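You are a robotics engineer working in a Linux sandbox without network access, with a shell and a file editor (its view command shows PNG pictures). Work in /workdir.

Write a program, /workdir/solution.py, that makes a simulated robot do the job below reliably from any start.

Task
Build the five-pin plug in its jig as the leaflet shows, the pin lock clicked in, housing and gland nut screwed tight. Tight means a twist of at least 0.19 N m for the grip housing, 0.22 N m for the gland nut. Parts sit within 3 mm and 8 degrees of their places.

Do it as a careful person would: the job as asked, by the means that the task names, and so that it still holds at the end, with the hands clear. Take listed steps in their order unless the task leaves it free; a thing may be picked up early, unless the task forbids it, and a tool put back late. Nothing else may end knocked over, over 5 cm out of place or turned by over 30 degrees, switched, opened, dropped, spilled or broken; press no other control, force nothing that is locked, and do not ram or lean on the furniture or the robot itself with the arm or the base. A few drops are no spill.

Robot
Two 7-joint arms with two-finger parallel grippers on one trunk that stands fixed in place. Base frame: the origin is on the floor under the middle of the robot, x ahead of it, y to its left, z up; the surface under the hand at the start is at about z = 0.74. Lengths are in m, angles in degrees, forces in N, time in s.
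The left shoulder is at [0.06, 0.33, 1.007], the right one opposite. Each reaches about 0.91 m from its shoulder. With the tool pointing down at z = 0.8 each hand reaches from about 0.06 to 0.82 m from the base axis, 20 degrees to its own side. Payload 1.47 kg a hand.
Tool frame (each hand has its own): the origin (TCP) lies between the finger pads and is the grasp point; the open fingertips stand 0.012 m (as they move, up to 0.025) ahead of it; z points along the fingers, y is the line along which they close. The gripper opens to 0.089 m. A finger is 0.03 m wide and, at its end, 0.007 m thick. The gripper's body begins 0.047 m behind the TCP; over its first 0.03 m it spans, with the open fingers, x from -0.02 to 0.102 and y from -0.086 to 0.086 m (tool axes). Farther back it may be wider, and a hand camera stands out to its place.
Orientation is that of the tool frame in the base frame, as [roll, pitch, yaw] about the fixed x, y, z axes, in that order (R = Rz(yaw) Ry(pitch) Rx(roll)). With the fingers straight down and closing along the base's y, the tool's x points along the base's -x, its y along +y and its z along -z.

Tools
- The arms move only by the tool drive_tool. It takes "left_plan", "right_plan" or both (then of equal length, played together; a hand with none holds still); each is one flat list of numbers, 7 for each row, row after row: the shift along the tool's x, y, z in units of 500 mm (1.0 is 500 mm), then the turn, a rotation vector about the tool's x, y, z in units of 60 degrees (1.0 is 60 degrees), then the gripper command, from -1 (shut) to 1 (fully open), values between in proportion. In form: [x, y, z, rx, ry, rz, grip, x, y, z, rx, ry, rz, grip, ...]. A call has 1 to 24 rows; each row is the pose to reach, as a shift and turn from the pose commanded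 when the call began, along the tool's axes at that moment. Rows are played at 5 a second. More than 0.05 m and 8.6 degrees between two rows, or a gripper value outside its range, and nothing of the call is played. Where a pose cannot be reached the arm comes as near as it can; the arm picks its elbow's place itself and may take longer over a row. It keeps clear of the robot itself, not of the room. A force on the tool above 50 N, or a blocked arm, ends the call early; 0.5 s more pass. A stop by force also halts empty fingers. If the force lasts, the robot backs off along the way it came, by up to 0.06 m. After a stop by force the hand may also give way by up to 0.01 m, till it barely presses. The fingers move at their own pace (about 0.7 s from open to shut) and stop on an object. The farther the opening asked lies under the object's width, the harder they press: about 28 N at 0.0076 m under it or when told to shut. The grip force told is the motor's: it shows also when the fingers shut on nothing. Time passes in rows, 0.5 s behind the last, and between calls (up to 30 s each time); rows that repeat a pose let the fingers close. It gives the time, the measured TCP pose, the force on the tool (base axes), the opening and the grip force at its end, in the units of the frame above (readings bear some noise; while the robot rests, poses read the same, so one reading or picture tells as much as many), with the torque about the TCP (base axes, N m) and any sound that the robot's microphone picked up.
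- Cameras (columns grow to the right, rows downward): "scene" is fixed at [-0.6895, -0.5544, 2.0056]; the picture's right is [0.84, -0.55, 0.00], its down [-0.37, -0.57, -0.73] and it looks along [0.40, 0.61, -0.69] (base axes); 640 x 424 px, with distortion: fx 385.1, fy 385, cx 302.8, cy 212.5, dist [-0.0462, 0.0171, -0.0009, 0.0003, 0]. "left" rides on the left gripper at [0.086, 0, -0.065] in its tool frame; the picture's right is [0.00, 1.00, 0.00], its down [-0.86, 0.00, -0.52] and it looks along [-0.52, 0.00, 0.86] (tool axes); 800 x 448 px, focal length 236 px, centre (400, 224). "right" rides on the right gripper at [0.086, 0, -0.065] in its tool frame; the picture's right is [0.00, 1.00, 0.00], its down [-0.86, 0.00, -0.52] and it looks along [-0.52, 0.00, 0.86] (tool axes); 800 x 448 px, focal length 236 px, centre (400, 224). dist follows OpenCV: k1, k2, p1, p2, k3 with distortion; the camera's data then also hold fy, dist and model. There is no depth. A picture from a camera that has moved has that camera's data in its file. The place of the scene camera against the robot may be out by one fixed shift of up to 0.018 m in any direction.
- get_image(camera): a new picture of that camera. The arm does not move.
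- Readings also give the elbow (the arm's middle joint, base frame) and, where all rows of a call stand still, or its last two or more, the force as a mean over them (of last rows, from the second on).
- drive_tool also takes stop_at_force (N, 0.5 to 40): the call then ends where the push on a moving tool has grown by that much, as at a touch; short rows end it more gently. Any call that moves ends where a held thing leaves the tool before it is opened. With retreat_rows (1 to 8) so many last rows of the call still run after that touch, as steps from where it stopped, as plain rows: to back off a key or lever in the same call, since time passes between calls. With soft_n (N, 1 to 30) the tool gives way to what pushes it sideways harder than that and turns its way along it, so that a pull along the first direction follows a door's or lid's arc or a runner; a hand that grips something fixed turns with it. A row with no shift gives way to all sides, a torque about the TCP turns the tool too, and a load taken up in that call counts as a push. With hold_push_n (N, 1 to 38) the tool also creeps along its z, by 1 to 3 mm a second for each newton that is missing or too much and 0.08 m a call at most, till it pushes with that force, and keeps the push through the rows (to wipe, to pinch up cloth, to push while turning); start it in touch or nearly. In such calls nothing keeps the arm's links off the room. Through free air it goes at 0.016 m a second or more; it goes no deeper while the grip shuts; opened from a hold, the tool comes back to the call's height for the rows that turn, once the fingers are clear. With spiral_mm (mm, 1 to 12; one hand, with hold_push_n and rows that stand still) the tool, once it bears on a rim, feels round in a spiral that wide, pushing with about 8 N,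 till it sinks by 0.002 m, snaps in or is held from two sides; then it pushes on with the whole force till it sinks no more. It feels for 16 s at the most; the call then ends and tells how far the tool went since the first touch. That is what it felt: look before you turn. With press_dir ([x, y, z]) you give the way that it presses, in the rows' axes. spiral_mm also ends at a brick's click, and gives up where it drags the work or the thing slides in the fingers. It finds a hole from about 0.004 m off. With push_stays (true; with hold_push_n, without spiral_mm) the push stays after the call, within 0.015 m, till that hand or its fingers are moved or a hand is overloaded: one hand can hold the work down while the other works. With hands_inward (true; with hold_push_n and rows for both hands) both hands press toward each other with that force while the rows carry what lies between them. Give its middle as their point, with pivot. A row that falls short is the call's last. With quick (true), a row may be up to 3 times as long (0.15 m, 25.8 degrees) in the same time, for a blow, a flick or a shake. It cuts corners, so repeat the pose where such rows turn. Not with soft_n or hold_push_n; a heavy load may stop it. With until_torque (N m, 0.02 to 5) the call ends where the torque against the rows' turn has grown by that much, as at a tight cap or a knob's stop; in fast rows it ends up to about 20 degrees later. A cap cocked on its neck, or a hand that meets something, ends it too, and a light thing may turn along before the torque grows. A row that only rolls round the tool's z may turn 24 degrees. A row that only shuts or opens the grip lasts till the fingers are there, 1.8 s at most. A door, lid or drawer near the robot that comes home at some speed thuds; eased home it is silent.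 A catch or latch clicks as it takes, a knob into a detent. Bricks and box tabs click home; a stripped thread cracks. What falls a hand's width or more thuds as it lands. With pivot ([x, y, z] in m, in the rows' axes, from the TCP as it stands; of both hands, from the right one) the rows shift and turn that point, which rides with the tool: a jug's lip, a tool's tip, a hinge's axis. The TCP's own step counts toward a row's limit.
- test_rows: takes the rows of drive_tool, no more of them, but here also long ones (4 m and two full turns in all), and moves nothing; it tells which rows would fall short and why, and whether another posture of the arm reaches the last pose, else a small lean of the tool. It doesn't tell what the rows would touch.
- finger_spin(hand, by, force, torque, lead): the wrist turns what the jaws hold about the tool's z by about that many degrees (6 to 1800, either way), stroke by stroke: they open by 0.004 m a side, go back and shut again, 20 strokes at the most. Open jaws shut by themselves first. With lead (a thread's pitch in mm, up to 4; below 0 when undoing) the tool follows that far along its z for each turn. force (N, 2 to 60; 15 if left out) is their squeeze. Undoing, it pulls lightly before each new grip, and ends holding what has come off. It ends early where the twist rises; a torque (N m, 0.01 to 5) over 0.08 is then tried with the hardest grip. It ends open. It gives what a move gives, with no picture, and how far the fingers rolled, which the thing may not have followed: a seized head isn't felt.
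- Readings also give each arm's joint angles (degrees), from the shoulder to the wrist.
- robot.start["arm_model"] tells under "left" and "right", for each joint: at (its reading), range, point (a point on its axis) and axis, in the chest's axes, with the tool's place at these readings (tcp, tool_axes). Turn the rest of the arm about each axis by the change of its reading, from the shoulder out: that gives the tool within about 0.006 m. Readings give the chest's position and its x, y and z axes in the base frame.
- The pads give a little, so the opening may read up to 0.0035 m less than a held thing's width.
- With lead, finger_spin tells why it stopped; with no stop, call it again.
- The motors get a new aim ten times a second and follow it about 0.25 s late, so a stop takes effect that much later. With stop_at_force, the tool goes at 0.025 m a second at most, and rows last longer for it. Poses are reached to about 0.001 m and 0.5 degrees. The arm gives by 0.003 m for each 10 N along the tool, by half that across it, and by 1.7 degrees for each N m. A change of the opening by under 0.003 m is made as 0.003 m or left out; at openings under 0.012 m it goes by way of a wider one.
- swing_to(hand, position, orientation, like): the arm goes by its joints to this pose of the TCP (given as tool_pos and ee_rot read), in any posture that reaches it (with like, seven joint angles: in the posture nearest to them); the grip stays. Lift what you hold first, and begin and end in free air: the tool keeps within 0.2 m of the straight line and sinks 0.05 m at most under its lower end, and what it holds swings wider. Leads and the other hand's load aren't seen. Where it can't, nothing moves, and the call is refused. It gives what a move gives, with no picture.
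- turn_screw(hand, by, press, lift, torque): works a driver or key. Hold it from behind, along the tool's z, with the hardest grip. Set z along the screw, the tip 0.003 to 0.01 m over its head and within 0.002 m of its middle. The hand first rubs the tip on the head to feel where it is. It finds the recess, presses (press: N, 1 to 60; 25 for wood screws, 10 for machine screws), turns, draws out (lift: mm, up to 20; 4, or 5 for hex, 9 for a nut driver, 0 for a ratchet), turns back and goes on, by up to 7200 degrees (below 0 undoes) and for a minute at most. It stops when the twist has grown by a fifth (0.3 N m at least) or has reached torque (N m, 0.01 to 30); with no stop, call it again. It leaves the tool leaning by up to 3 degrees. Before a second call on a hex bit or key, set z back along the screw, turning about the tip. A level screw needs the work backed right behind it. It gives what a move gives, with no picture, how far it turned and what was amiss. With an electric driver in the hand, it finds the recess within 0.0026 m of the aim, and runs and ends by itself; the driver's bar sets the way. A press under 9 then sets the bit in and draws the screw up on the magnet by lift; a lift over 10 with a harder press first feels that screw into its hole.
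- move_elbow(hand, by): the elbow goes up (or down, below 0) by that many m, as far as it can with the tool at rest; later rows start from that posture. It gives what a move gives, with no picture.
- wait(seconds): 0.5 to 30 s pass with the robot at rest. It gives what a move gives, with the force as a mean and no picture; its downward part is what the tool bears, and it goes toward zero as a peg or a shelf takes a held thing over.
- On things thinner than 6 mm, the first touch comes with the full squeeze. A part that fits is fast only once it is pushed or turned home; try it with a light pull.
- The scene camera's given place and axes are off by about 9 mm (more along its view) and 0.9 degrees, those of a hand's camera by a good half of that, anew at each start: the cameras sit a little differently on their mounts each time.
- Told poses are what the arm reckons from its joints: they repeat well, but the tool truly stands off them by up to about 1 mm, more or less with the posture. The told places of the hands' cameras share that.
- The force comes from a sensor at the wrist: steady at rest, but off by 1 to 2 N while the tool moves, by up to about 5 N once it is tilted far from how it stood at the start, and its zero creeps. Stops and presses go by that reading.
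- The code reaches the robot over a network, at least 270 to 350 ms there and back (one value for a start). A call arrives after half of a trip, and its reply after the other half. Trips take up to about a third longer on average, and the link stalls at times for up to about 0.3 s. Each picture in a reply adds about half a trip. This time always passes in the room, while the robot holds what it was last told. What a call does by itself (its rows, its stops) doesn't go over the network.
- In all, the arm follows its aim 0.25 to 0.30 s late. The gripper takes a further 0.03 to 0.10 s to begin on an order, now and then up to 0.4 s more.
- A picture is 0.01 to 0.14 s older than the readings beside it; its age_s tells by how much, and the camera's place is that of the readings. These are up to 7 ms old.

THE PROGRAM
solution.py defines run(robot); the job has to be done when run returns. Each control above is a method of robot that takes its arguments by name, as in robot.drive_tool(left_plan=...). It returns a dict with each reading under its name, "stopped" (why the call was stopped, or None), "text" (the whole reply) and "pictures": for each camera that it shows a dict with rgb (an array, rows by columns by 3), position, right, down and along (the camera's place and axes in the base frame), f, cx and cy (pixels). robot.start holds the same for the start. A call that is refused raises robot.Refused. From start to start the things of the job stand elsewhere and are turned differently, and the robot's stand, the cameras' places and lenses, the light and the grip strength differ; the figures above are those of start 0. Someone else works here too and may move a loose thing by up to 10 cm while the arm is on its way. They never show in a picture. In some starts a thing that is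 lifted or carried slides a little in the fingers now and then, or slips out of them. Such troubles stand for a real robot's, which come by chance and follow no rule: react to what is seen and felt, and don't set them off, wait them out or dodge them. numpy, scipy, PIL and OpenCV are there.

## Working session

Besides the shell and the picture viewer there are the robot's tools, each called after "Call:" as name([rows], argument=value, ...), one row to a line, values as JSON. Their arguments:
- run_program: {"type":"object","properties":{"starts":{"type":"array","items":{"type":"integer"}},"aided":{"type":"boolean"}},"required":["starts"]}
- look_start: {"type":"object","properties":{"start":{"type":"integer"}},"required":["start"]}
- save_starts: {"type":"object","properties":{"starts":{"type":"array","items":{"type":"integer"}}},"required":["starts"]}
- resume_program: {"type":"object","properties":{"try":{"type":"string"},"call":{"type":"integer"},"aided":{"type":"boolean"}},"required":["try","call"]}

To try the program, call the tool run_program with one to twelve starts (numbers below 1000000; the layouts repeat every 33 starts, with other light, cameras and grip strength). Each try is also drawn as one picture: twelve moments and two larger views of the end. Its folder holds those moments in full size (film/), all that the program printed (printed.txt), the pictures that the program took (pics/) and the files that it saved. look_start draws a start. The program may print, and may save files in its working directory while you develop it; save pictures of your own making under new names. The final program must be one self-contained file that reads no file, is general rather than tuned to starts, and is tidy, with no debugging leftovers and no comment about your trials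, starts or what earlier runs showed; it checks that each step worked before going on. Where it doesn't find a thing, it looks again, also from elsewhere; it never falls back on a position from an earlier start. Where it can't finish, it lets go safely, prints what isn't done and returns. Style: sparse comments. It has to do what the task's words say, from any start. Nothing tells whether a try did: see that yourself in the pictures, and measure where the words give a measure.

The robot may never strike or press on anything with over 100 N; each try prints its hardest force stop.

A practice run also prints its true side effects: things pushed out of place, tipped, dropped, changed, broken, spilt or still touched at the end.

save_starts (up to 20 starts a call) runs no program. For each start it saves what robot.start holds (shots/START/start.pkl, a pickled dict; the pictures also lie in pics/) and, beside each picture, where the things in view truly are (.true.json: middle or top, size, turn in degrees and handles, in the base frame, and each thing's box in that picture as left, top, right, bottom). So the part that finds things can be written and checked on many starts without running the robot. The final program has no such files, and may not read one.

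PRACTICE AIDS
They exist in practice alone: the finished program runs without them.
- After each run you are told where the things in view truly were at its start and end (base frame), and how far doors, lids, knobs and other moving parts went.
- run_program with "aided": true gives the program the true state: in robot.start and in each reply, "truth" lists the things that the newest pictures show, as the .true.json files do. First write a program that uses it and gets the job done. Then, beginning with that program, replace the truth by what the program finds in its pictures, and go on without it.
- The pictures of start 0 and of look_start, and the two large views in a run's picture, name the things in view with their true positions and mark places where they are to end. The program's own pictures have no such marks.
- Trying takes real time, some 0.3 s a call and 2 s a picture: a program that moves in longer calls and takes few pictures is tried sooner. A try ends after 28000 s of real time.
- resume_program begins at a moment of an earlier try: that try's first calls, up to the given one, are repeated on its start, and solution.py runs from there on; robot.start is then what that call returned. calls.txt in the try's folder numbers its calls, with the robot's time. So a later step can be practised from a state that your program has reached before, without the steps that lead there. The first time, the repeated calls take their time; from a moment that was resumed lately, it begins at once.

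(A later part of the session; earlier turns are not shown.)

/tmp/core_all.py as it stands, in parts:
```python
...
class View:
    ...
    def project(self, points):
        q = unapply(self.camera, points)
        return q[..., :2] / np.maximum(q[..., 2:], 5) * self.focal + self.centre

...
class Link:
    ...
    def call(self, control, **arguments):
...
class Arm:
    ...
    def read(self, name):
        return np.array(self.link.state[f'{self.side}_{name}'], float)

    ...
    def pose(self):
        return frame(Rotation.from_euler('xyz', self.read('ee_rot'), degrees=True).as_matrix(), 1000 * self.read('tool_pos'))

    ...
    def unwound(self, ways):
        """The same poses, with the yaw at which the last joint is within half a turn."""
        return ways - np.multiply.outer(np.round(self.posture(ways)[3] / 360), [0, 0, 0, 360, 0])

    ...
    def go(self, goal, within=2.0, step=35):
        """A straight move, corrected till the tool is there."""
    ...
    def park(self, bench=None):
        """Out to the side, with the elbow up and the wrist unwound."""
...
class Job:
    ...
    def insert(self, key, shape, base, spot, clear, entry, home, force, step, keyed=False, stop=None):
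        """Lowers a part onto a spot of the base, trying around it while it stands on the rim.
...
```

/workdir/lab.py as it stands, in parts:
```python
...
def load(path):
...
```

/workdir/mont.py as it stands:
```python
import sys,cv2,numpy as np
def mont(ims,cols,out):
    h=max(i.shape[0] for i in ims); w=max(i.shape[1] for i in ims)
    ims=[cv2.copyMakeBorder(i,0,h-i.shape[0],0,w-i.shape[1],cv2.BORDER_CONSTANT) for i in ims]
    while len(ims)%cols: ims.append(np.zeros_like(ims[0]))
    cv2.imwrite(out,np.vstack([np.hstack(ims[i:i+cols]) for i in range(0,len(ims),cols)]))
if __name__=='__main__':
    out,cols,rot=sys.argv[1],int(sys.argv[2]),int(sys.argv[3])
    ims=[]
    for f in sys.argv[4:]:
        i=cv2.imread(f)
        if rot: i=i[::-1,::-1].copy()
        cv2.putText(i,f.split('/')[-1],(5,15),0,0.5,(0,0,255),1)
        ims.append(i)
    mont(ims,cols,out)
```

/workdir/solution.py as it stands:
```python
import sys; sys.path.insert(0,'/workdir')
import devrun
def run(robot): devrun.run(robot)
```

```bash
cd /workdir; cat src/[a-z]_*.py > /tmp/fallback.py; ls runs/015_start2; wc -l runs/015_start2/dev.txt; grep -n "===========" runs/015_start2/dev.txt; awk '/=========== cord seal/{f=1} f' runs/015_start2/dev.txt | cut -c1-230 | head -90
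```

```text
calls.txt
dev.txt
film
film.png
log.pkl
pics
printed.txt
solution.py
731 runs/015_start2/dev.txt
69:  > t95.5 insert =========== front shell
134:  > t171.3 insert =========== 2
166:  > t207.0 insert =========== 0
198:  > t241.3 insert =========== 1
230:  > t275.8 insert =========== 3
262:  > t310.7 insert =========== 4
293:  > t345.7 insert =========== pin lock
362:  > t445.1 insert =========== grip housing
490:  > t632.6 insert =========== cord seal
543:  > t687.4 insert =========== clamp ring
658:  > t812.3 insert =========== clamp ring
692:  > t890.2 insert =========== clamp ring
  > t632.6 insert =========== cord seal
  > t632.6 pick cord seal [530.  15. 740.] tilt 0
    grasp cord seal: ('left', array([ 529.7,   15.4,  775.8, -210. ,    0. ]), np.float64(23.3), array([631.,  50., 897.]), 0.0) 0.9s
      . t635.6 l drive n2  [ 625.2   45.1  972.9 -139.8   -0.1] F[-0.3, 0.0, 0.2] Mz-0.02 w60.1 g0.1 q[24, 33, 4, 70, -2, 76, 68]  
      . t640.4 l drive n19  [ 530.9   23.   932.5 -280.     0.3] F[-0.1, 0.2, 0.4] Mz-0.02 w60.1 g0.1 q[10, 21, 28, 98, -11, 64, -60]  
      . t641.9 l drive n3  [ 530.9   22.4  852.1 -280.     0.1] F[0.0, 0.0, 0.3] Mz-0.03 w60.1 g0.0 q[9, 28, 28, 103, -16, 54, -56]  
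    fit cord seal v1 #57 share 0.87 at [531.   13.6 740.1] moved [ 1.2 -1.8  0.1] tilt 0.2 x-0.5 err[ 1.9 -0.4  0.3] key0.0 truetilt 0
    fit cord seal v1 #57 share 0.86 at [531.   13.6 740.1] moved [-0.2  0.2  0.1] tilt 0.2 x0.7 err[ 1.9 -0.4  0.4] key0.0 truetilt 0
    fit cord seal v1 #57 share 0.86 at [531.   13.6 740.1] moved [-0.1  0.1  0.1] tilt 0.2 x-0.2 err[ 1.9 -0.4  0.4] key0.0 truetilt 0
    fit cord seal v1 #57 share 0.41 at [531.2   2.4 752.1] moved [ 0.4 -0.2  0.1] tilt 90.1 x-90.0 err[ 2.4 -1.4  2.1] key0.0 truetilt 0
    fit cord seal v1 #57 share 0.41 at [531.2   2.4 752.1] moved [ 0.4 -0.3  0.1] tilt 90.1 x-90.0 err[ 2.4 -1.3  2.1] key0.0 truetilt 0
    grasp cord seal: ('left', array([ 530.9,   13.6,  775.9, -210. ,    0. ]), np.float64(23.6), array([631.,  50., 897.]), 0.0) 0.5s
      . t644.4 l drive n2  [ 530.7   23.5  851.6 -279.9   -0.1] F[-0.2, -0.1, 0.5] Mz-0.01 w38.1 g0.2 q[8, 28, 28, 103, -16, 53, -57]  
      . t647.2 l drive n10  [ 531.2   13.4  820.6 -209.9   -0.1] F[0.2, 0.0, 0.5] Mz-0.01 w38.1 g0.2 q[21, 29, 15, 104, -9, 48, 10]  
    fit cord seal v2 #58 share 0.88 at [531.   13.7 740.3] moved [-0.   0.1  0.2] tilt 0.3 x-0.5 err[ 1.9 -0.3  0.5] key0.0 truetilt 0
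    fit cord seal v1 #58 share 0.91 at [531.   13.7 740.3] moved [-0.  0.  0.] tilt 0.3 x-0.5 err[ 1.9 -0.3  0.5] key0.0 truetilt 0
      . t648.8 l drive n1  [ 531.3   13.3  821.6 -210.1   -0.2] F[0.4, 0.2, 0.5] Mz-0.02 w38.1 g0.1 q[21, 29, 15, 104, -9, 48, 10]  
      . t649.9 l drive n1  [ 530.3   14.2  820.6 -210.1    0.1] F[-0.1, 0.1, 0.1] Mz-0.01 w38.1 g0.1 q[21, 29, 14, 104, -10, 48, 10]  
      . t651.0 l drive n1  [ 531.4   13.6  821.3 -210.1   -0.1] F[0.2, 0.1, 0.3] Mz0.0 w38.1 g0.1 q[21, 29, 15, 104, -10, 48, 10]  
      . t653.8 l drive n10 {'stop_at_force': 6} [ 530.9   13.8  776.2 -210.1   -0.2] F[0.3, 0.1, 0.9] Mz-0.01 w38.1 g0.0 q[22, 34, 14, 105, -11, 43, 11]  
      . t655.3 l drive n2  [ 530.9   13.8  776.5 -210.1    0.2] F[-0.7, -0.1, 0.7] Mz-0.02 w23.2 g2.7 q[21, 34, 14, 104, -11, 43, 11]  
      . t656.8 l drive n3  [ 530.6   13.5  805.4 -209.6    0.1] F[-0.2, 0.2, 0.5] Mz-0.02 w23.2 g3.0 q[22, 31, 14, 104, -10, 47, 11]  
      . t658.8 l drive n5  [ 568.1   81.6  957.4 -210.1   -0.2] F[0.1, 0.1, 0.1] Mz-0.01 w23.2 g3.0 q[14, 19, 14, 94, -5, 67, -1]  
      . t660.2 l drive n3  [ 631.3   50.4  957.4 -210.1   -0.1] F[0.1, 0.2, 0.6] Mz-0.01 w23.2 g2.6 q[17, 35, 13, 71, -8, 75, 0]  
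  > t660.2 in_hand 
    fit cord seal v1 #59 share 0.80 at [631.   50.5 920.8] moved [-0.3  0.6  0.2] tilt 0.5 x-0.5 err[1.9 0.5 0.1] key0.0 truetilt 0
    fit cord seal v1 #59 share 0.65 at [630.7  50.6 920.6] moved [-0.7  0.7  0. ] tilt 0.8 x-0.5 err[ 1.5  0.6 -0.1] key0.0 truetilt 0
    fit cord seal v1 #59 share 0.38 at [633.8  49.2 919.4] moved [ 2.8 -0.9  3.8] tilt 1.6 x-0.5 err[ 5.  -1.  -1.4] key0.0 truetilt 0
    fit cord seal v1 #59 share 0.30 at [637.6  46.7 923. ] moved [ 2.9 -1.2  2.4] tilt 0.3 x-0.5 err[ 8.5 -3.3  2.3] key0.0 truetilt 0
    fit cord seal v1 #59 share 0.49 at [631.2  50.2 920.9] moved [ 2.5 -1.1  0.3] tilt 6.4 x-0.4 err[1.2 0.8 0.1] key0.0 truetilt 0
    fit grip housing v1 #59 share 0.68 at [631.5  50.1 801.7] moved [ 0.1 -0.   0.2] tilt 0.4 x-179.8 err[ 1.2  0.3 -0.8] key0.0 truetilt 0
      . t661.8 l drive n1  [ 629.7   50.1  947.5 -210.1   -0.1] F[0.1, 0.1, 0.8] Mz-0.01 w23.2 g2.5 q[17, 35, 13, 73, -8, 73, 0]  
      . t662.9 l drive n1  [ 631.1   50.   947.3 -210.1    0.6] F[0.1, 0.0, -0.1] Mz-0.02 w23.2 g3.1 q[18, 36, 13, 71, -8, 75, 0]  
      . t664.0 l drive n1 {'stop_at_force': 3} [ 631.    50.2  947.6 -209.6   -0.2] F[-0.1, -0.2, 0.0] Mz-0.02 w23.2 g2.9 q[17, 35, 13, 72, -8, 73, 1]  
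      . t665.0 l drive n1  [ 630.9   50.1  945.2 -210.1   -0.1] F[0.1, 0.1, 0.3] Mz-0.02 w23.2 g2.9 q[17, 35, 13, 72, -8, 73, 0]  
      . t666.1 l drive n1  [ 631.    51.2  946.3 -210.1   -0.1] F[0.0, 0.2, 0.2] Mz-0.02 w23.2 g3.0 q[17, 35, 13, 73, -8, 73, 0]  
      . t667.2 l drive n1  [ 631.1   50.1  945.5 -210.1    0.3] F[0.0, 0.2, 0.4] Mz-0.02 w23.2 g2.4 q[17, 36, 13, 72, -8, 74, 0]  
      . t668.3 l drive n1  [ 630.9   50.1  946.7 -210.1   -0.1] F[0.3, 0.1, 0.0] Mz-0.03 w23.2 g2.8 q[17, 35, 13, 72, -8, 73, 0]  
      . t670.0 l drive n7 {'stop_at_force': 3} [ 630.8   50.6  942.2 -210.1    0. ] F[-0.2, -0.4, 0.1] Mz-0.02 w23.2 g2.6 q[17, 35, 13, 73, -8, 73, 0] {'stopped in row 5 (left hand)': "the force on the tool changed by as much as w
      . t671.1 l drive n1  [ 630.9   50.6  946.6 -210.1   -0.2] F[0.2, -0.1, 0.1] Mz-0.02 w23.2 g2.4 q[17, 35, 13, 73, -8, 73, 0]  
      . t672.2 l drive n1  [ 629.8   50.7  945.1 -209.6    0.2] F[0.0, -0.1, 0.0] Mz-0.01 w23.2 g2.7 q[18, 35, 13, 72, -8, 73, 1]  
      . t673.3 l drive n1  [ 629.7   50.6  946.1 -210.1    0.3] F[0.0, -0.1, 0.5] Mz-0.02 w23.2 g2.5 q[17, 35, 13, 72, -8, 74, 0]  
      . t674.3 l drive n1  [ 630.6   50.7  946.4 -210.1   -0.1] F[0.2, 0.2, 0.2] Mz-0.01 w23.2 g2.4 q[17, 35, 13, 73, -8, 73, 0]  
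      . t675.4 l drive n1  [ 629.3   51.7  944.4 -210.1   -0.1] F[0.1, 0.0, 0.1] Mz-0.01 w23.2 g2.3 q[17, 35, 13, 73, -8, 73, 0]  
      . t677.1 l drive n6 {'stop_at_force': 3} [ 629.8   51.1  940.9 -210.1   -0.1] F[-0.2, 0.1, 0.5] Mz-0.02 w23.2 g2.1 q[17, 35, 13, 74, -8, 72, 0] {'stopped in row 4 (left hand)': "the force on the tool changed by as much as wa
      . t678.2 l drive n1  [ 629.8   51.4  946.6 -210.1   -0.1] F[0.1, 0.1, 0.3] Mz-0.02 w23.2 g2.9 q[17, 35, 13, 73, -8, 73, 0]  
      . t679.2 l drive n1  [ 631.7   49.5  945.  -209.6    0.2] F[-0.2, -0.1, 0.1] Mz-0.02 w23.2 g2.6 q[18, 36, 13, 72, -8, 74, 1]  
      . t680.3 l drive n1  [ 632.4   50.2  947.  -210.1    0.3] F[0.0, -0.1, 0.2] Mz-0.02 w23.2 g2.0 q[17, 36, 13, 71, -8, 74, 0]  
      . t681.4 l drive n1  [ 631.1   49.9  945.7 -210.1   -0.1] F[0.1, -0.2, 0.3] Mz-0.03 w23.2 g2.3 q[17, 35, 13, 72, -8, 73, 0]  
      . t682.5 l drive n1  [ 632.1   49.8  945.1 -210.1   -0.1] F[0.4, -0.2, 0.6] Mz-0.03 w23.2 g2.8 q[17, 35, 13, 72, -8, 73, 0]  
      . t684.6 l drive n7 {'stop_at_force': 3} [ 632.2   48.9  936.2 -210.1   -0.1] F[0.3, 0.0, 0.3] Mz-0.02 w23.2 g2.1 q[17, 36, 13, 73, -8, 72, 0] {'stopped in row 7 (left hand)': "the force on the tool changed by as much as was
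      . t686.1 l drive n2  [ 631.3   50.1  936.6 -210.1   -0.1] F[0.4, 0.1, 0.0] Mz-0.01 w32.9 g0.1 q[17, 35, 13, 74, -8, 72, 0]  
      . t687.4 l drive n2  [ 631.8   49.3  961.8 -210.1   -0.2] F[-0.1, 0.2, 0.4] Mz-0.01 w32.9 g0.1 q[18, 35, 13, 70, -8, 76, 0]  
  > t687.4 insert =========== clamp ring
  > t687.4 pick clamp ring [ 522. -124.  740.] tilt 0
    grasp clamp ring: ('left', array([ 522.1, -123.7,  766.7, -220. ,    0. ]), np.float64(13.6), array([631.,  50., 907.]), 0.0) 0.9s
      . t690.0 l drive n2  [ 632.    49.6  961.4 -210.1   -0.1] F[-0.3, 0.4, 0.0] Mz-0.01 w60.1 g0.1 q[18, 35, 13, 70, -8, 76, 0]  
      . t691.3 l drive n1  [ 631.6   49.6  992.6 -210.1   -0.2] F[-0.3, -0.2, 0.2] Mz-0.02 w60.1 g0.1 q[18, 35, 13, 65, -8, 81, 0]  
      . t694.0 l drive n9  [ 516.2 -127.8  847.1 -149.4   -0.1] F[0.1, -0.1, 0.5] Mz-0.02 w60.1 g0.1 q[42, 42, 5, 77, -4, 62, 78]  
    fit clamp ring v1 #60 share 0.97 at [ 520.3 -122.7  740. ] moved [-1.8  1.   0. ] tilt 0.2 x2.3 err[ 1.3 -0.7  0. ] key0.0 truetilt 0
    fit clamp ring v1 #60 share 0.97 at [ 520.3 -122.8  740.1] moved [0.  0.4 0.1] tilt 0.2 x0.0 err[ 1.3 -0.7  0.1] key0.0 truetilt 0
    fit clamp ring v1 #60 share 0.41 at [ 516.9 -125.   755.4] moved [-2.1 -0.2 -0.2] tilt 90.0 x-139.7 err[3.5 1.2 8.4] key0.0 truetilt 0
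    grasp clamp ring: ('left', array([ 520.3, -122.7,  766.8, -220. ,    0. ]), np.float64(13.7), array([631.,  50., 907.]), 0.0) 0.6s
      . t696.5 l drive n2  [ 515.4 -128.1  846.9 -149.6   -0.1] F[-0.4, 0.1, 0.3] Mz-0.01 w45.0 g0.1 q[42, 42, 5, 77, -4, 62, 78]  
      . t699.4 l drive n10  [ 520.6 -122.4  812.  -220.1    0. ] F[0.0, -0.4, 0.4] Mz-0.01 w45.0 g0.1 q[32, 45, 18, 79, -14, 58, 12]  
    fit clamp ring v2 #61 share 0.92 at [ 520.2 -122.7  740.1] moved [-0.   0.   0.1] tilt 0.5 x0.0 err[ 1.3 -0.7  0.1] key0.0 truetilt 0
    fit clamp ring v1 #61 share 0.90 at [ 520.2 -122.7  740.1] moved [-0. -0.  0.] tilt 0.5 x0.0 err[ 1.3 -0.7  0.1] key0.0 truetilt 0
      . t702.8 l drive n10 {'stop_at_force': 6} [ 519.9 -123.3  767.1 -220.1    0. ] F[-0.6, -0.2, 0.2] Mz-0.02 w45.0 g0.1 q[33, 49, 16, 80, -15, 53, 13]  
      . t704.3 l drive n2  [ 519.9 -123.3  767.  -220.1    0. ] F[-0.3, -0.3, 0.3] Mz-0.02 w30.7 g25.3 q[33, 49, 16, 80, -15, 53, 13]  
      . t705.8 l drive n3  [ 520.9 -122.3  796.3 -220.1    0.3] F[0.2, 0.0, 0.2] Mz-0.02 w30.7 g25.1 q[32, 47, 17, 79, -15, 57, 12]  
      . t708.4 l drive n8  [ 566.    81.7  958.4 -209.9   -0.8] F[0.1, -0.2, 0.4] Mz0.0 w30.7 g25.6 q[13, 18, 15, 96, -5, 66, 0]  
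      . t710.0 l drive n3  [ 631.2   50.2  959.1 -209.8   -0.4] F[-0.5, -0.2, -0.2] Mz-0.03 w30.7 g25.6 q[17, 35, 14, 71, -8, 75, 1]  
  > t710.0 in_hand 
    fit clamp ring v1 #62 share 0.67 at [631.3  50.7 932.4] moved [-0.5  0.5  0.4] tilt 0.2 x10.3 err[ 1.3 -0.3 -0.6] key0.0 truetilt 0
    fit clamp ring v1 #62 share 0.79 at [631.4  50.7 932.9] moved [-0.3  0.4  1. ] tilt 1.2 x10.3 err[ 1.5 -0.4 -0.1] key0.0 truetilt 0
    fit clamp ring v1 #62 share 0.28 at [634.1  48.8 931.5] moved [ 1.9 -1.2  4.6] tilt 2.9 x10.3 err[ 3.8 -2.1 -1.5] key0.0 truetilt 0
    fit clamp ring v1 #62 share 0.37 at [639.7  45.9 937.8] moved [ 4.1 -2.1  5.8] tilt 3.3 x10.4 err[ 9.3 -4.9  4.8] key0.0 truetilt 0
    fit clamp ring v1 #62 share 0.78 at [631.3  50.8 932.8] moved [ 3.1 -1.5  0.9] tilt 1.2 x10.3 err[ 1.4 -0.3 -0.2] key0.0 truetilt 0
    fit grip housing v1 #62 share 0.62 at [631.5  50.  801.6] moved [ 0.2 -0.1  0.1] tilt 0.3 x-179.8 err[ 1.3  0.2 -0.9] key0.0 truetilt 0
      . t711.6 l drive n1  [ 631.    51.5  950.2 -210.3   -0.4] F[-0.1, -0.1, 0.4] Mz-0.01 w30.7 g25.3 q[16, 35, 14, 73, -8, 73, 0]  
      . t712.7 l drive n1  [ 631.1   49.9  950.  -209.8   -0.4] F[0.0, 0.1, 0.4] Mz-0.01 w30.7 g24.9 q[17, 35, 14, 72, -8, 73, 1]  
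      . t713.7 l drive n1 {'stop_at_force': 3} [ 631.1   50.   948.9 -209.8    0. ] F[-0.1, 0.0, 0.8] Mz-0.02 w30.7 g25.6 q[16, 35, 14, 72, -8, 74, 1]  
      . t714.8 l drive n1  [ 630.7   50.6  948.9 -210.3   -0.5] F[-0.1, -0.9, 2.0] Mz-0.01 w30.7 g24.9 q[16, 35, 14, 73, -8, 73, 0]  
      . t715.9 l drive n1  [ 630.7   50.2  948.2 -209.8   -0.6] F[0.2, -0.6, 3.3] Mz-0.01 w30.7 g25.8 q[16, 35, 14, 73, -8, 73, 1]  
      . t717.3 l drive n7 {'stop_at_force': 3} [ 631.2   49.7  947.9 -209.8   -0.5] F[0.4, -0.7, 1.1] Mz-0.01 w30.7 g25.7 q[16, 35, 14, 73, -8, 73, 1] {'stopped in row 3 (left hand)': "the force on the tool changed by as much as w
      . t718.4 l drive n1  [ 630.2   51.7  948.7 -210.3   -0.6] F[0.9, -1.0, 1.5] Mz0.0 w30.7 g25.5 q[16, 34, 14, 74, -8, 73, 0]  
      . t719.5 l drive n1  [ 630.6   51.2  948.7 -209.8   -0. ] F[0.5, -0.7, 1.9] Mz-0.01 w30.7 g25.0 q[17, 35, 14, 72, -8, 74, 1]  
      . t720.6 l drive n1  [ 629.8   50.9  948.3 -210.3   -0.5] F[1.1, -0.9, 4.1] Mz-0.01 w30.7 g25.3 q[16, 34, 14, 74, -9, 73, 0]  
      . t721.6 l drive n1  [ 630.3   50.5  948.1 -209.8   -0.3] F[1.1, -1.2, 3.8] Mz-0.01 w30.7 g25.2 q[16, 35, 14, 73, -8, 73, 1]  
      . t723.1 l drive n7 {'stop_at_force': 3} [ 631.2   50.1  947.8 -209.8   -0.2] F[0.6, -1.0, 1.8] Mz-0.01 w30.7 g24.9 q[17, 35, 14, 72, -8, 74, 1] {'stopped in row 3 (left hand)': "the force on the tool changed by as much as w
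```

View /workdir/runs/015_start2/film.png

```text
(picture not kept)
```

```bash
cd /workdir; tail -4 runs/015_start2/dev.txt; cat > /tmp/a.py <<'E'
import sys; sys.path.insert(0,'/workdir')
from lab import *
V=load('runs/015_start2')
ims=[]
for i in range(55,len(V)):
    v=V[i]
    tr={t['name']:t for t in v.truth}
    print(i,v.tag,[(k,np.round(np.array(t['centre'])*1e3,1),t['tilt']) for k,t in tr.items() if k in('cord seal','clamp ring','grip housing')])
def crop(v,p,r=45,size=400):
    c=v.project(np.array(p,float)); d=np.linalg.norm(v.camera[:3,3]-p); k=size/(2*r*v.focal/d)
    A=np.array([[k,0,size/2-k*c[0]],[0,k,size/2-k*c[1]]])
    im=cv2.warpAffine(v.rgb[:,:,::-1].copy(),A,(size,size),flags=cv2.INTER_CUBIC); return (255*(im/255.)**0.7).astype(np.uint8)[::-1,::-1]
ims=[crop(V[i],[630,50,910]) for i in (55,56,59,62,63,64)]
cv2.imwrite('v/m.png',np.vstack([np.hstack(ims[:3]),np.hstack(ims[3:])]))
E
python /tmp/a.py
```

```text
      . t980.3 l swing n0  [ 360.   580.1 1049.  -140.1    0.1] F[0.2, -0.6, 0.2] Mz-0.01 w60.1 g0.0 q[-39, -17, -1, 121, 0, 76, 0]  
mount left [-1.85 -3.52  3.37] [ 0.23 -0.04 -0.42] [0.37 0.29 0.09]
mount right [ 0.09 -3.07 -3.61] [ 0.06 -0.22  0.26] [ 0.81 -0.88  0.1 ]
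real 451
55 examine [('cord seal', array([529.,  14., 750.]), 0), ('clamp ring', array([ 519., -122.,  747.]), 0), ('grip housing', array([630.,  50., 855.]), 0)]
56 examine [('cord seal', array([529.,  14., 750.]), 0), ('clamp ring', array([ 519., -122.,  747.]), 0), ('grip housing', array([630.,  50., 855.]), 0)]
57 pick [('cord seal', array([529.,  14., 750.]), 0), ('clamp ring', array([ 519., -122.,  747.]), 0), ('grip housing', array([630.,  50., 855.]), 0)]
58 pick [('cord seal', array([529.,  14., 750.]), 0), ('clamp ring', array([ 519., -122.,  747.]), 0), ('grip housing', array([630.,  50., 855.]), 0)]
59 pick [('cord seal', array([629.,  50., 931.]), 0), ('clamp ring', array([ 519., -122.,  747.]), 0), ('grip housing', array([630.,  50., 855.]), 0)]
60 pick [('cord seal', array([632.,  49., 913.]), 36), ('clamp ring', array([ 519., -122.,  747.]), 0), ('grip housing', array([630.,  50., 855.]), 0)]
61 pick [('cord seal', array([632.,  49., 913.]), 36), ('clamp ring', array([ 519., -122.,  747.]), 0), ('grip housing', array([630.,  50., 855.]), 0)]
62 pick [('cord seal', array([632.,  49., 913.]), 36), ('clamp ring', array([630.,  51., 940.]), 0), ('grip housing', array([630.,  50., 855.]), 0)]
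63 survey [('cord seal', array([632.,  49., 912.]), 37), ('clamp ring', array([628.,  53., 926.]), 28), ('grip housing', array([630.,  50., 855.]), 0)]
64 survey [('cord seal', array([632.,  49., 912.]), 37), ('clamp ring', array([628.,  53., 926.]), 28), ('grip housing', array([630.,  50., 855.]), 0)]
65 survey [('cord seal', array([632.,  49., 912.]), 37), ('clamp ring', array([628.,  53., 926.]), 28), ('grip housing', array([630.,  50., 855.]), 0)]
66 survey [('cord seal', array([632.,  49., 912.]), 37), ('clamp ring', array([628.,  53., 926.]), 28), ('grip housing', array([630.,  50., 855.]), 0)]
67 survey [('cord seal', array([632.,  49., 912.]), 37), ('clamp ring', array([628.,  53., 926.]), 28), ('grip housing', array([630.,  50., 855.]), 0)]
68 survey [('cord seal', array([632.,  49., 912.]), 37), ('clamp ring', array([628.,  53., 926.]), 28), ('grip housing', array([630.,  50., 855.]), 0)]
69 survey [('cord seal', array([632.,  49., 912.]), 37), ('clamp ring', array([628.,  53., 926.]), 28), ('grip housing', array([630.,  50., 855.]), 0)]
70 survey [('cord seal', array([632.,  49., 912.]), 37), ('clamp ring', array([628.,  53., 926.]), 28), ('grip housing', array([630.,  50., 855.]), 0)]
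71 survey [('cord seal', array([632.,  49., 912.]), 37), ('clamp ring', array([628.,  53., 926.]), 28), ('grip housing', array([630.,  50., 855.]), 0)]
72 survey [('cord seal', array([632.,  49., 912.]), 37), ('clamp ring', array([628.,  53., 926.]), 28), ('grip housing', array([630.,  50., 855.]), 0)]
73 survey [('cord seal', array([632.,  49., 912.]), 37), ('clamp ring', array([628.,  53., 926.]), 28), ('grip housing', array([630.,  50., 855.]), 0)]
74 survey [('cord seal', array([632.,  49., 912.]), 37), ('clamp ring', array([628.,  53., 926.]), 28), ('grip housing', array([630.,  50., 855.]), 0)]
75 survey [('cord seal', array([632.,  49., 912.]), 37), ('clamp ring', array([628.,  53., 926.]), 28), ('grip housing', array([630.,  50., 855.]), 0)]
76 survey [('cord seal', array([632.,  49., 912.]), 37), ('clamp ring', array([628.,  53., 926.]), 28), ('grip housing', array([630.,  50., 855.]), 0)]
77 survey [('cord seal', array([632.,  49., 912.]), 37), ('clamp ring', array([628.,  53., 926.]), 28), ('grip housing', array([630.,  50., 855.]), 0)]
78 survey [('cord seal', array([632.,  49., 912.]), 37), ('clamp ring', array([628.,  53., 926.]), 28), ('grip housing', array([630.,  50., 855.]), 0)]
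79 survey [('cord seal', array([632.,  49., 912.]), 37), ('clamp ring', array([628.,  53., 926.]), 28), ('grip housing', array([630.,  50., 855.]), 0)]
80 survey [('cord seal', array([632.,  49., 912.]), 37), ('clamp ring', array([628.,  53., 926.]), 28), ('grip housing', array([630.,  50., 855.]), 0)]
81 survey [('cord seal', array([632.,  49., 912.]), 37), ('clamp ring', array([628.,  53., 926.]), 28), ('grip housing', array([630.,  50., 855.]), 0)]
82 survey [('cord seal', array([632.,  49., 912.]), 37), ('clamp ring', array([628.,  53., 926.]), 28), ('grip housing', array([630.,  50., 855.]), 0)]
83 survey [('cord seal', array([632.,  49., 912.]), 37), ('clamp ring', array([628.,  53., 926.]), 28), ('grip housing', array([630.,  50., 855.]), 0)]
84 survey [('cord seal', array([632.,  49., 912.]), 37), ('clamp ring', array([628.,  53., 926.]), 28), ('grip housing', array([630.,  50., 855.]), 0)]
85 survey [('cord seal', array([632.,  49., 912.]), 37), ('clamp ring', array([628.,  53., 926.]), 28), ('grip housing', array([630.,  50., 855.]), 0)]
86 survey [('cord seal', array([632.,  49., 912.]), 37), ('clamp ring', array([628.,  53., 926.]), 28), ('grip housing', array([630.,  50., 855.]), 0)]
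87 survey [('cord seal', array([632.,  49., 912.]), 37), ('clamp ring', array([628.,  53., 926.]), 28), ('grip housing', array([630.,  50., 855.]), 0)]
88 survey [('cord seal', array([632.,  49., 912.]), 37), ('clamp ring', array([628.,  53., 926.]), 28), ('grip housing', array([630.,  50., 855.]), 0)]
89 survey [('cord seal', array([632.,  49., 912.]), 37), ('clamp ring', array([628.,  53., 926.]), 28), ('grip housing', array([630.,  50., 855.]), 0)]
90 survey [('cord seal', array([632.,  49., 912.]), 37), ('clamp ring', array([628.,  53., 926.]), 28), ('grip housing', array([630.,  50., 855.]), 0)]
91 survey [('cord seal', array([632.,  49., 912.]), 37), ('clamp ring', array([628.,  53., 926.]), 28), ('grip housing', array([630.,  50., 855.]), 0)]
92 survey [('cord seal', array([632.,  49., 912.]), 37), ('clamp ring', array([628.,  53., 926.]), 28), ('grip housing', array([630.,  50., 855.]), 0)]
93 survey [('cord seal', array([632.,  49., 912.]), 37), ('clamp ring', array([628.,  53., 926.]), 28), ('grip housing', array([630.,  50., 855.]), 0)]
94 survey [('cord seal', array([632.,  49., 912.]), 37), ('clamp ring', array([628.,  53., 926.]), 28), ('grip housing', array([630.,  50., 855.]), 0)]
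95 survey [('cord seal', array([632.,  49., 912.]), 37), ('clamp ring', array([628.,  53., 926.]), 28), ('grip housing', array([630.,  50., 855.]), 0)]
96 survey [('cord seal', array([632.,  49., 912.]), 37), ('clamp ring', array([628.,  53., 926.]), 28), ('grip housing', array([630.,  50., 855.]), 0)]
97 survey [('cord seal', array([632.,  49., 912.]), 37), ('clamp ring', array([628.,  53., 926.]), 28), ('grip housing', array([630.,  50., 855.]), 0)]
98 survey [('cord seal', array([632.,  49., 912.]), 37), ('clamp ring', array([628.,  53., 926.]), 28), ('grip housing', array([630.,  50., 855.]), 0)]
```

View /workdir/v/m.png

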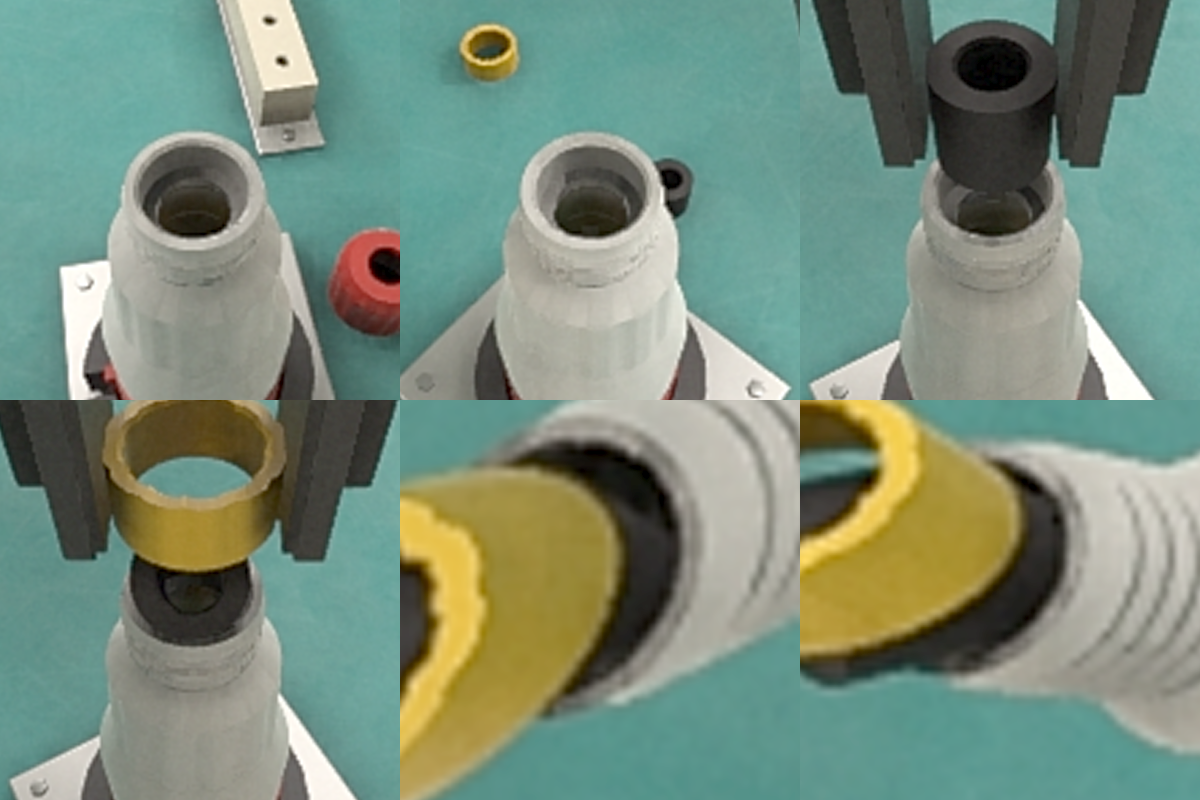

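```bash
cd /workdir; cat > exp1.py <<'E'
import sys; sys.path.insert(0,'/workdir')
from lab import *
def run(robot):
    job=Job(robot); L,R=job.arms
    R.park(); L.park()
    L.go(L.unwound(np.array([630,50,1000,150.,0])),3)
    f=open('dev.txt','w')
    def step(d,n=1,tag='',**kw):
        # d in base frame
        s=L.pose[:3,:3].T@np.array(d,float)/500
        job.link.call('drive_tool',left_plan=[float(x) for x in list(s)+[0,0,0,1]]*n,**kw)
        print(tag,d,np.round(L.way-w0,2),L.read('joint angles'),file=f)
    w0=L.way
    for i in range(3): step([0,0,0])
    for ax in range(3):
        for sg in (1,-1):
            for i in range(8): step(np.eye(3)[ax]*0.3*sg)
    for i in range(6): step([0,0,-3.]); 
    for i in range(6): step([0,0,3.],4); 
    for i in range(6): step([0,0,-3.],1,'saf',stop_at_force=5); 
    f.close()
E
echo "import sys; sys.path.insert(0,'/workdir')
from exp1 import run" > solution.py
```

```text
(no output)
```

Call:
run_program(starts=[2], aided=true)

```text
start 2: the program ran to its end; ended at 90 s after 72 calls; force stops 0; side effects: none; picture: runs/016_start2/film.png
truly, at the start (base frame, m): front shell middle [0.49, 0.266, 0.774], turned 89.0 degrees; brass pin middle [0.7, 0.32, 0.783], turned -90.0 degrees; brass pin middle [0.7, 0.29, 0.783], turned -90.0 degrees; green-banded earth pin middle [0.7, 0.26, 0.785], turned -90.0 degrees; brass pin middle [0.7, 0.23, 0.783], turned -90.0 degrees; brass pin middle [0.7, 0.2, 0.783], turned -90.0 degrees; cord seal middle [0.528, 0.014, 0.75], turned 87.0 degrees; clamp ring middle [0.519, -0.122, 0.747], turned -135.0 degrees; pin lock middle [0.595, -0.211, 0.76], turned 35.0 degrees; grip housing middle [0.678, -0.062, 0.766], turned 21.0 degrees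; gland nut middle [0.719, 0.08, 0.756], turned 155.0 degrees
truly, at the end (base frame, m): front shell middle [0.49, 0.266, 0.774], turned 89.0 degrees; brass pin middle [0.7, 0.32, 0.783], turned -90.0 degrees; brass pin middle [0.7, 0.29, 0.783], turned -90.0 degrees; green-banded earth pin middle [0.7, 0.26, 0.785], turned -90.0 degrees; brass pin middle [0.7, 0.23, 0.783], turned -90.0 degrees; brass pin middle [0.7, 0.2, 0.783], turned -90.0 degrees; cord seal middle [0.528, 0.014, 0.75], turned 87.0 degrees; clamp ring middle [0.519, -0.122, 0.747], turned -135.0 degrees; pin lock middle [0.595, -0.211, 0.76], turned 35.0 degrees; grip housing middle [0.678, -0.062, 0.766], turned 21.0 degrees; gland nut middle [0.719, 0.08, 0.756], turned 155.0 degrees; leaflet middle [0.91, -0.076, 0.873], turned -93.0 degrees; scrap tray middle [0.64, -0.63, 0.755], turned -90.0 degrees
```

```bash
cd /workdir; cat runs/016_start2/dev.txt | tr -s ' '
```

```text
 [0, 0, 0] [-0.4 0.4 0.1 0. -0.2] [ 7.6 37.4 31.2 63.7 -18.8 83.4 5.5]
 [0, 0, 0] [-0.4 0.4 0. 0. -0.2] [ 7.6 37.4 31.2 63.7 -18.8 83.4 5.5]
 [0, 0, 0] [-0.3 0.4 0. 0. -0.2] [ 7.6 37.4 31.2 63.7 -18.8 83.4 5.5]
 [0.3 0. 0. ] [-0.3 0.4 0. 0. -0.2] [ 7.6 37.4 31.2 63.7 -18.8 83.4 5.5]
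 [0.3 0. 0. ] [-0.3 0.4 0. 0. -0.2] [ 7.6 37.4 31.2 63.7 -18.8 83.4 5.5]
 [0.3 0. 0. ] [-0.3 0.4 0. 0. -0.2] [ 7.6 37.4 31.2 63.7 -18.8 83.4 5.5]
 [0.3 0. 0. ] [ 0.9 -0.3 -0.2 0. -0.1] [ 7.9 37.8 31.1 63.1 -18.9 83.6 5.5]
 [0.3 0. 0. ] [ 0.8 -0.3 0. 0. -0.2] [ 7.8 37.8 31.1 63.1 -18.9 83.6 5.5]
 [0.3 0. 0. ] [ 0.8 -0.3 0. 0. -0.2] [ 7.8 37.8 31.1 63.1 -18.9 83.6 5.5]
 [0.3 0. 0. ] [ 1.7 -0.4 -0.2 0. -0.1] [ 8. 38. 31. 62.7 -19. 83.8 5.4]
 [0.3 0. 0. ] [ 1.7 -0.4 0. 0. -0.2] [ 7.9 38. 31. 62.7 -19. 83.8 5.4]
 [-0.3 -0. -0. ] [ 1.7 -0.4 0. 0. -0.2] [ 7.9 38. 31. 62.7 -19. 83.8 5.4]
 [-0.3 -0. -0. ] [ 1.7 -0.4 0. 0. -0.2] [ 7.9 38. 31. 62.7 -19. 83.8 5.4]
 [-0.3 -0. -0. ] [ 0.8 -0.4 -0.1 0. -0.2] [ 7.8 37.8 31.1 63.1 -18.9 83.6 5.5]
 [-0.3 -0. -0. ] [ 0.8 -0.4 -0.3 0. -0.2] [ 7.9 37.8 31.1 63.1 -18.9 83.6 5.5]
 [-0.3 -0. -0. ] [ 0.8 -0.4 -0.3 0. -0.2] [ 7.9 37.8 31.1 63.1 -18.9 83.6 5.5]
 [-0.3 -0. -0. ] [-0.2 -0.5 0.3 0. -0.2] [ 7.8 37.5 31.1 63.5 -18.8 83.5 5.5]
 [-0.3 -0. -0. ] [-0.3 -0.5 0. 0. -0.2] [ 7.8 37.5 31.1 63.5 -18.8 83.5 5.5]
 [-0.3 -0. -0. ] [-0.2 0.4 0.2 0. -0.2] [ 7.6 37.4 31.1 63.8 -18.8 83.3 5.4]
 [0. 0.3 0. ] [-0.2 0.4 0.1 0. -0.2] [ 7.6 37.4 31.1 63.8 -18.8 83.4 5.4]
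 [0. 0.3 0. ] [-0.2 0.4 0.1 0. -0.2] [ 7.6 37.4 31.1 63.8 -18.8 83.4 5.4]
 [0. 0.3 0. ] [-0.2 0.4 0.1 0. -0.2] [ 7.6 37.4 31.1 63.8 -18.8 83.4 5.4]
 [0. 0.3 0. ] [-0.5 1.6 0. 0. -0.2] [ 7.4 37.2 31.1 64.1 -18.7 83.2 5.4]
 [0. 0.3 0. ] [-0.5 1.6 0. 0. -0.2] [ 7.4 37.2 31.1 64. -18.7 83.3 5.4]
 [0. 0.3 0. ] [-0.5 1.6 0. 0. -0.2] [ 7.4 37.2 31.1 64. -18.7 83.3 5.4]
 [0. 0.3 0. ] [-0.3 2.7 0. 0. -0.2] [ 7.3 37.1 31.1 64.3 -18.6 83.1 5.3]
 [0. 0.3 0. ] [-0.3 2.6 0. 0. -0.2] [ 7.3 37.1 31.1 64.3 -18.6 83.2 5.3]
 [-0. -0.3 -0. ] [-0.3 2.6 0. 0. -0.2] [ 7.3 37.1 31.1 64.3 -18.6 83.2 5.3]
 [-0. -0.3 -0. ] [-0.3 2.6 0. 0. -0.2] [ 7.3 37.1 31.1 64.3 -18.6 83.2 5.3]
 [-0. -0.3 -0. ] [-0.5 1.5 0. 0. -0.2] [ 7.5 37.2 31.1 64. -18.7 83.3 5.4]
 [-0. -0.3 -0. ] [-0.5 1.6 0. 0. -0.2] [ 7.5 37.2 31.1 64.1 -18.7 83.2 5.4]
 [-0. -0.3 -0. ] [-0.5 1.6 0. 0. -0.2] [ 7.5 37.2 31.1 64.1 -18.7 83.2 5.4]
 [-0. -0.3 -0. ] [-0.4 0.3 -0.1 0. -0.2] [ 7.6 37.4 31.1 63.8 -18.7 83.4 5.4]
 [-0. -0.3 -0. ] [-0.4 0.4 -0.1 0. -0.2] [ 7.6 37.4 31.1 63.8 -18.7 83.3 5.4]
 [-0. -0.3 -0. ] [-0.3 0.4 -0.1 0. -0.2] [ 7.6 37.4 31.1 63.8 -18.7 83.3 5.4]
 [0. 0. 0.3] [-0.4 0.4 -0.1 0. -0.2] [ 7.6 37.4 31.1 63.8 -18.7 83.3 5.4]
 [0. 0. 0.3] [-0.4 0.3 1.1 0. -0.2] [ 7.7 37.4 31.1 63.6 -18.7 83.5 5.4]
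 [0. 0. 0.3] [-0.4 0.4 1. 0. -0.2] [ 7.7 37.4 31.1 63.6 -18.7 83.5 5.4]
 [0. 0. 0.3] [-0.4 0.4 1. 0. -0.2] [ 7.7 37.4 31.1 63.6 -18.7 83.5 5.4]
 [0. 0. 0.3] [-0.4 0.6 2.1 0. -0.2] [ 7.7 37.4 31.1 63.4 -18.7 83.7 5.4]
 [0. 0. 0.3] [-0.4 0.6 2. 0. -0.2] [ 7.7 37.4 31.1 63.4 -18.7 83.7 5.4]
 [0. 0. 0.3] [-0.4 0.6 2. 0. -0.2] [ 7.7 37.4 31.1 63.4 -18.7 83.7 5.4]
 [0. 0. 0.3] [-0.4 0.6 2. 0. -0.2] [ 7.7 37.4 31.1 63.4 -18.7 83.7 5.4]
 [-0. -0. -0.3] [-0.4 0.6 2. 0. -0.2] [ 7.7 37.4 31.1 63.4 -18.7 83.7 5.4]
 [-0. -0. -0.3] [-0.4 0.6 2. 0. -0.2] [ 7.7 37.4 31.1 63.4 -18.7 83.7 5.4]
 [-0. -0. -0.3] [-0.4 0.6 2. 0. -0.2] [ 7.7 37.4 31.1 63.4 -18.7 83.7 5.4]
 [-0. -0. -0.3] [-0.4 0.6 2. 0. -0.2] [ 7.7 37.4 31.1 63.4 -18.7 83.7 5.4]
 [-0. -0. -0.3] [-0.3 0.3 1.2 0. -0.2] [ 7.7 37.4 31.1 63.6 -18.7 83.5 5.4]
 [-0. -0. -0.3] [-0.3 0.3 1.1 0. -0.2] [ 7.7 37.4 31.1 63.6 -18.7 83.5 5.4]
 [-0. -0. -0.3] [-0.3 0.3 1.1 0. -0.2] [ 7.7 37.4 31.1 63.6 -18.7 83.5 5.4]
 [-0. -0. -0.3] [-0.6 0.7 -0.2 0. -0.2] [ 7.6 37.4 31.1 63.8 -18.7 83.3 5.4]
 [0, 0, -3.0] [-0.2 0.4 -3.1 0. -0.2] [ 7.5 37.3 31. 64.4 -18.7 82.8 5.5]
 [0, 0, -3.0] [-0.2 0.1 -5.5 0. -0.2] [ 7.5 37.3 31. 64.8 -18.7 82.4 5.6]
 [0, 0, -3.0] [-0.3 0.3 -8.6 0. -0.2] [ 7.4 37.3 31. 65.3 -18.7 81.9 5.6]
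 [0, 0, -3.0] [ -0.3 0. -11.8 0. -0.2] [ 7.3 37.3 31. 65.9 -18.7 81.4 5.7]
 [0, 0, -3.0] [ -0.2 -0.1 -15. 0. -0.2] [ 7.2 37.3 30.9 66.4 -18.7 80.9 5.7]
 [0, 0, -3.0] [ 0. 1.1 -18.1 0. -0.2] [ 7. 37.2 30.9 67.1 -18.7 80.3 5.7]
 [0, 0, 3.0] [ -0.4 0.3 -14.9 0. -0.2] [ 7.1 37.2 30.9 66.6 -18.7 80.8 5.7]
 [0, 0, 3.0] [ -0.3 0.6 -12. 0. -0.2] [ 7.2 37.1 30.9 66.1 -18.6 81.3 5.6]
 [0, 0, 3.0] [-0.6 0.5 -8.8 0. -0.2] [ 7.3 37.1 30.9 65.6 -18.6 81.8 5.5]
 [0, 0, 3.0] [-0.7 0.8 -6. 0. -0.2] [ 7.5 37.1 30.9 65.1 -18.6 82.2 5.5]
 [0, 0, 3.0] [-0.6 0.6 -2.9 0. -0.2] [ 7.6 37.2 30.8 64.5 -18.5 82.8 5.4]
 [0, 0, 3.0] [-0.6 0.5 0.1 0. -0.2] [ 7.7 37.2 30.8 63.9 -18.5 83.3 5.3]
saf [0, 0, -3.0] [-0.6 0.6 -3.2 0. -0.2] [ 7.6 37.2 30.8 64.5 -18.5 82.7 5.4]
saf [0, 0, -3.0] [-0.4 0.7 -6.1 0. -0.2] [ 7.5 37.2 30.7 65. -18.5 82.2 5.5]
saf [0, 0, -3.0] [-0.6 0.4 -8.9 0. -0.1] [ 7.5 37.2 30.7 65.5 -18.5 81.8 5.5]
saf [0, 0, -3.0] [ -0.5 0.3 -11.9 0. -0.2] [ 7.4 37.1 30.7 66.1 -18.5 81.3 5.6]
saf [0, 0, -3.0] [ -0.2 0.3 -14.8 0. -0.2] [ 7.3 37.1 30.7 66.6 -18.5 80.8 5.6]
saf [0, 0, -3.0] [ -0.5 0.2 -18.2 0. -0.2] [ 7.2 37.2 30.6 67.1 -18.5 80.3 5.7]
```

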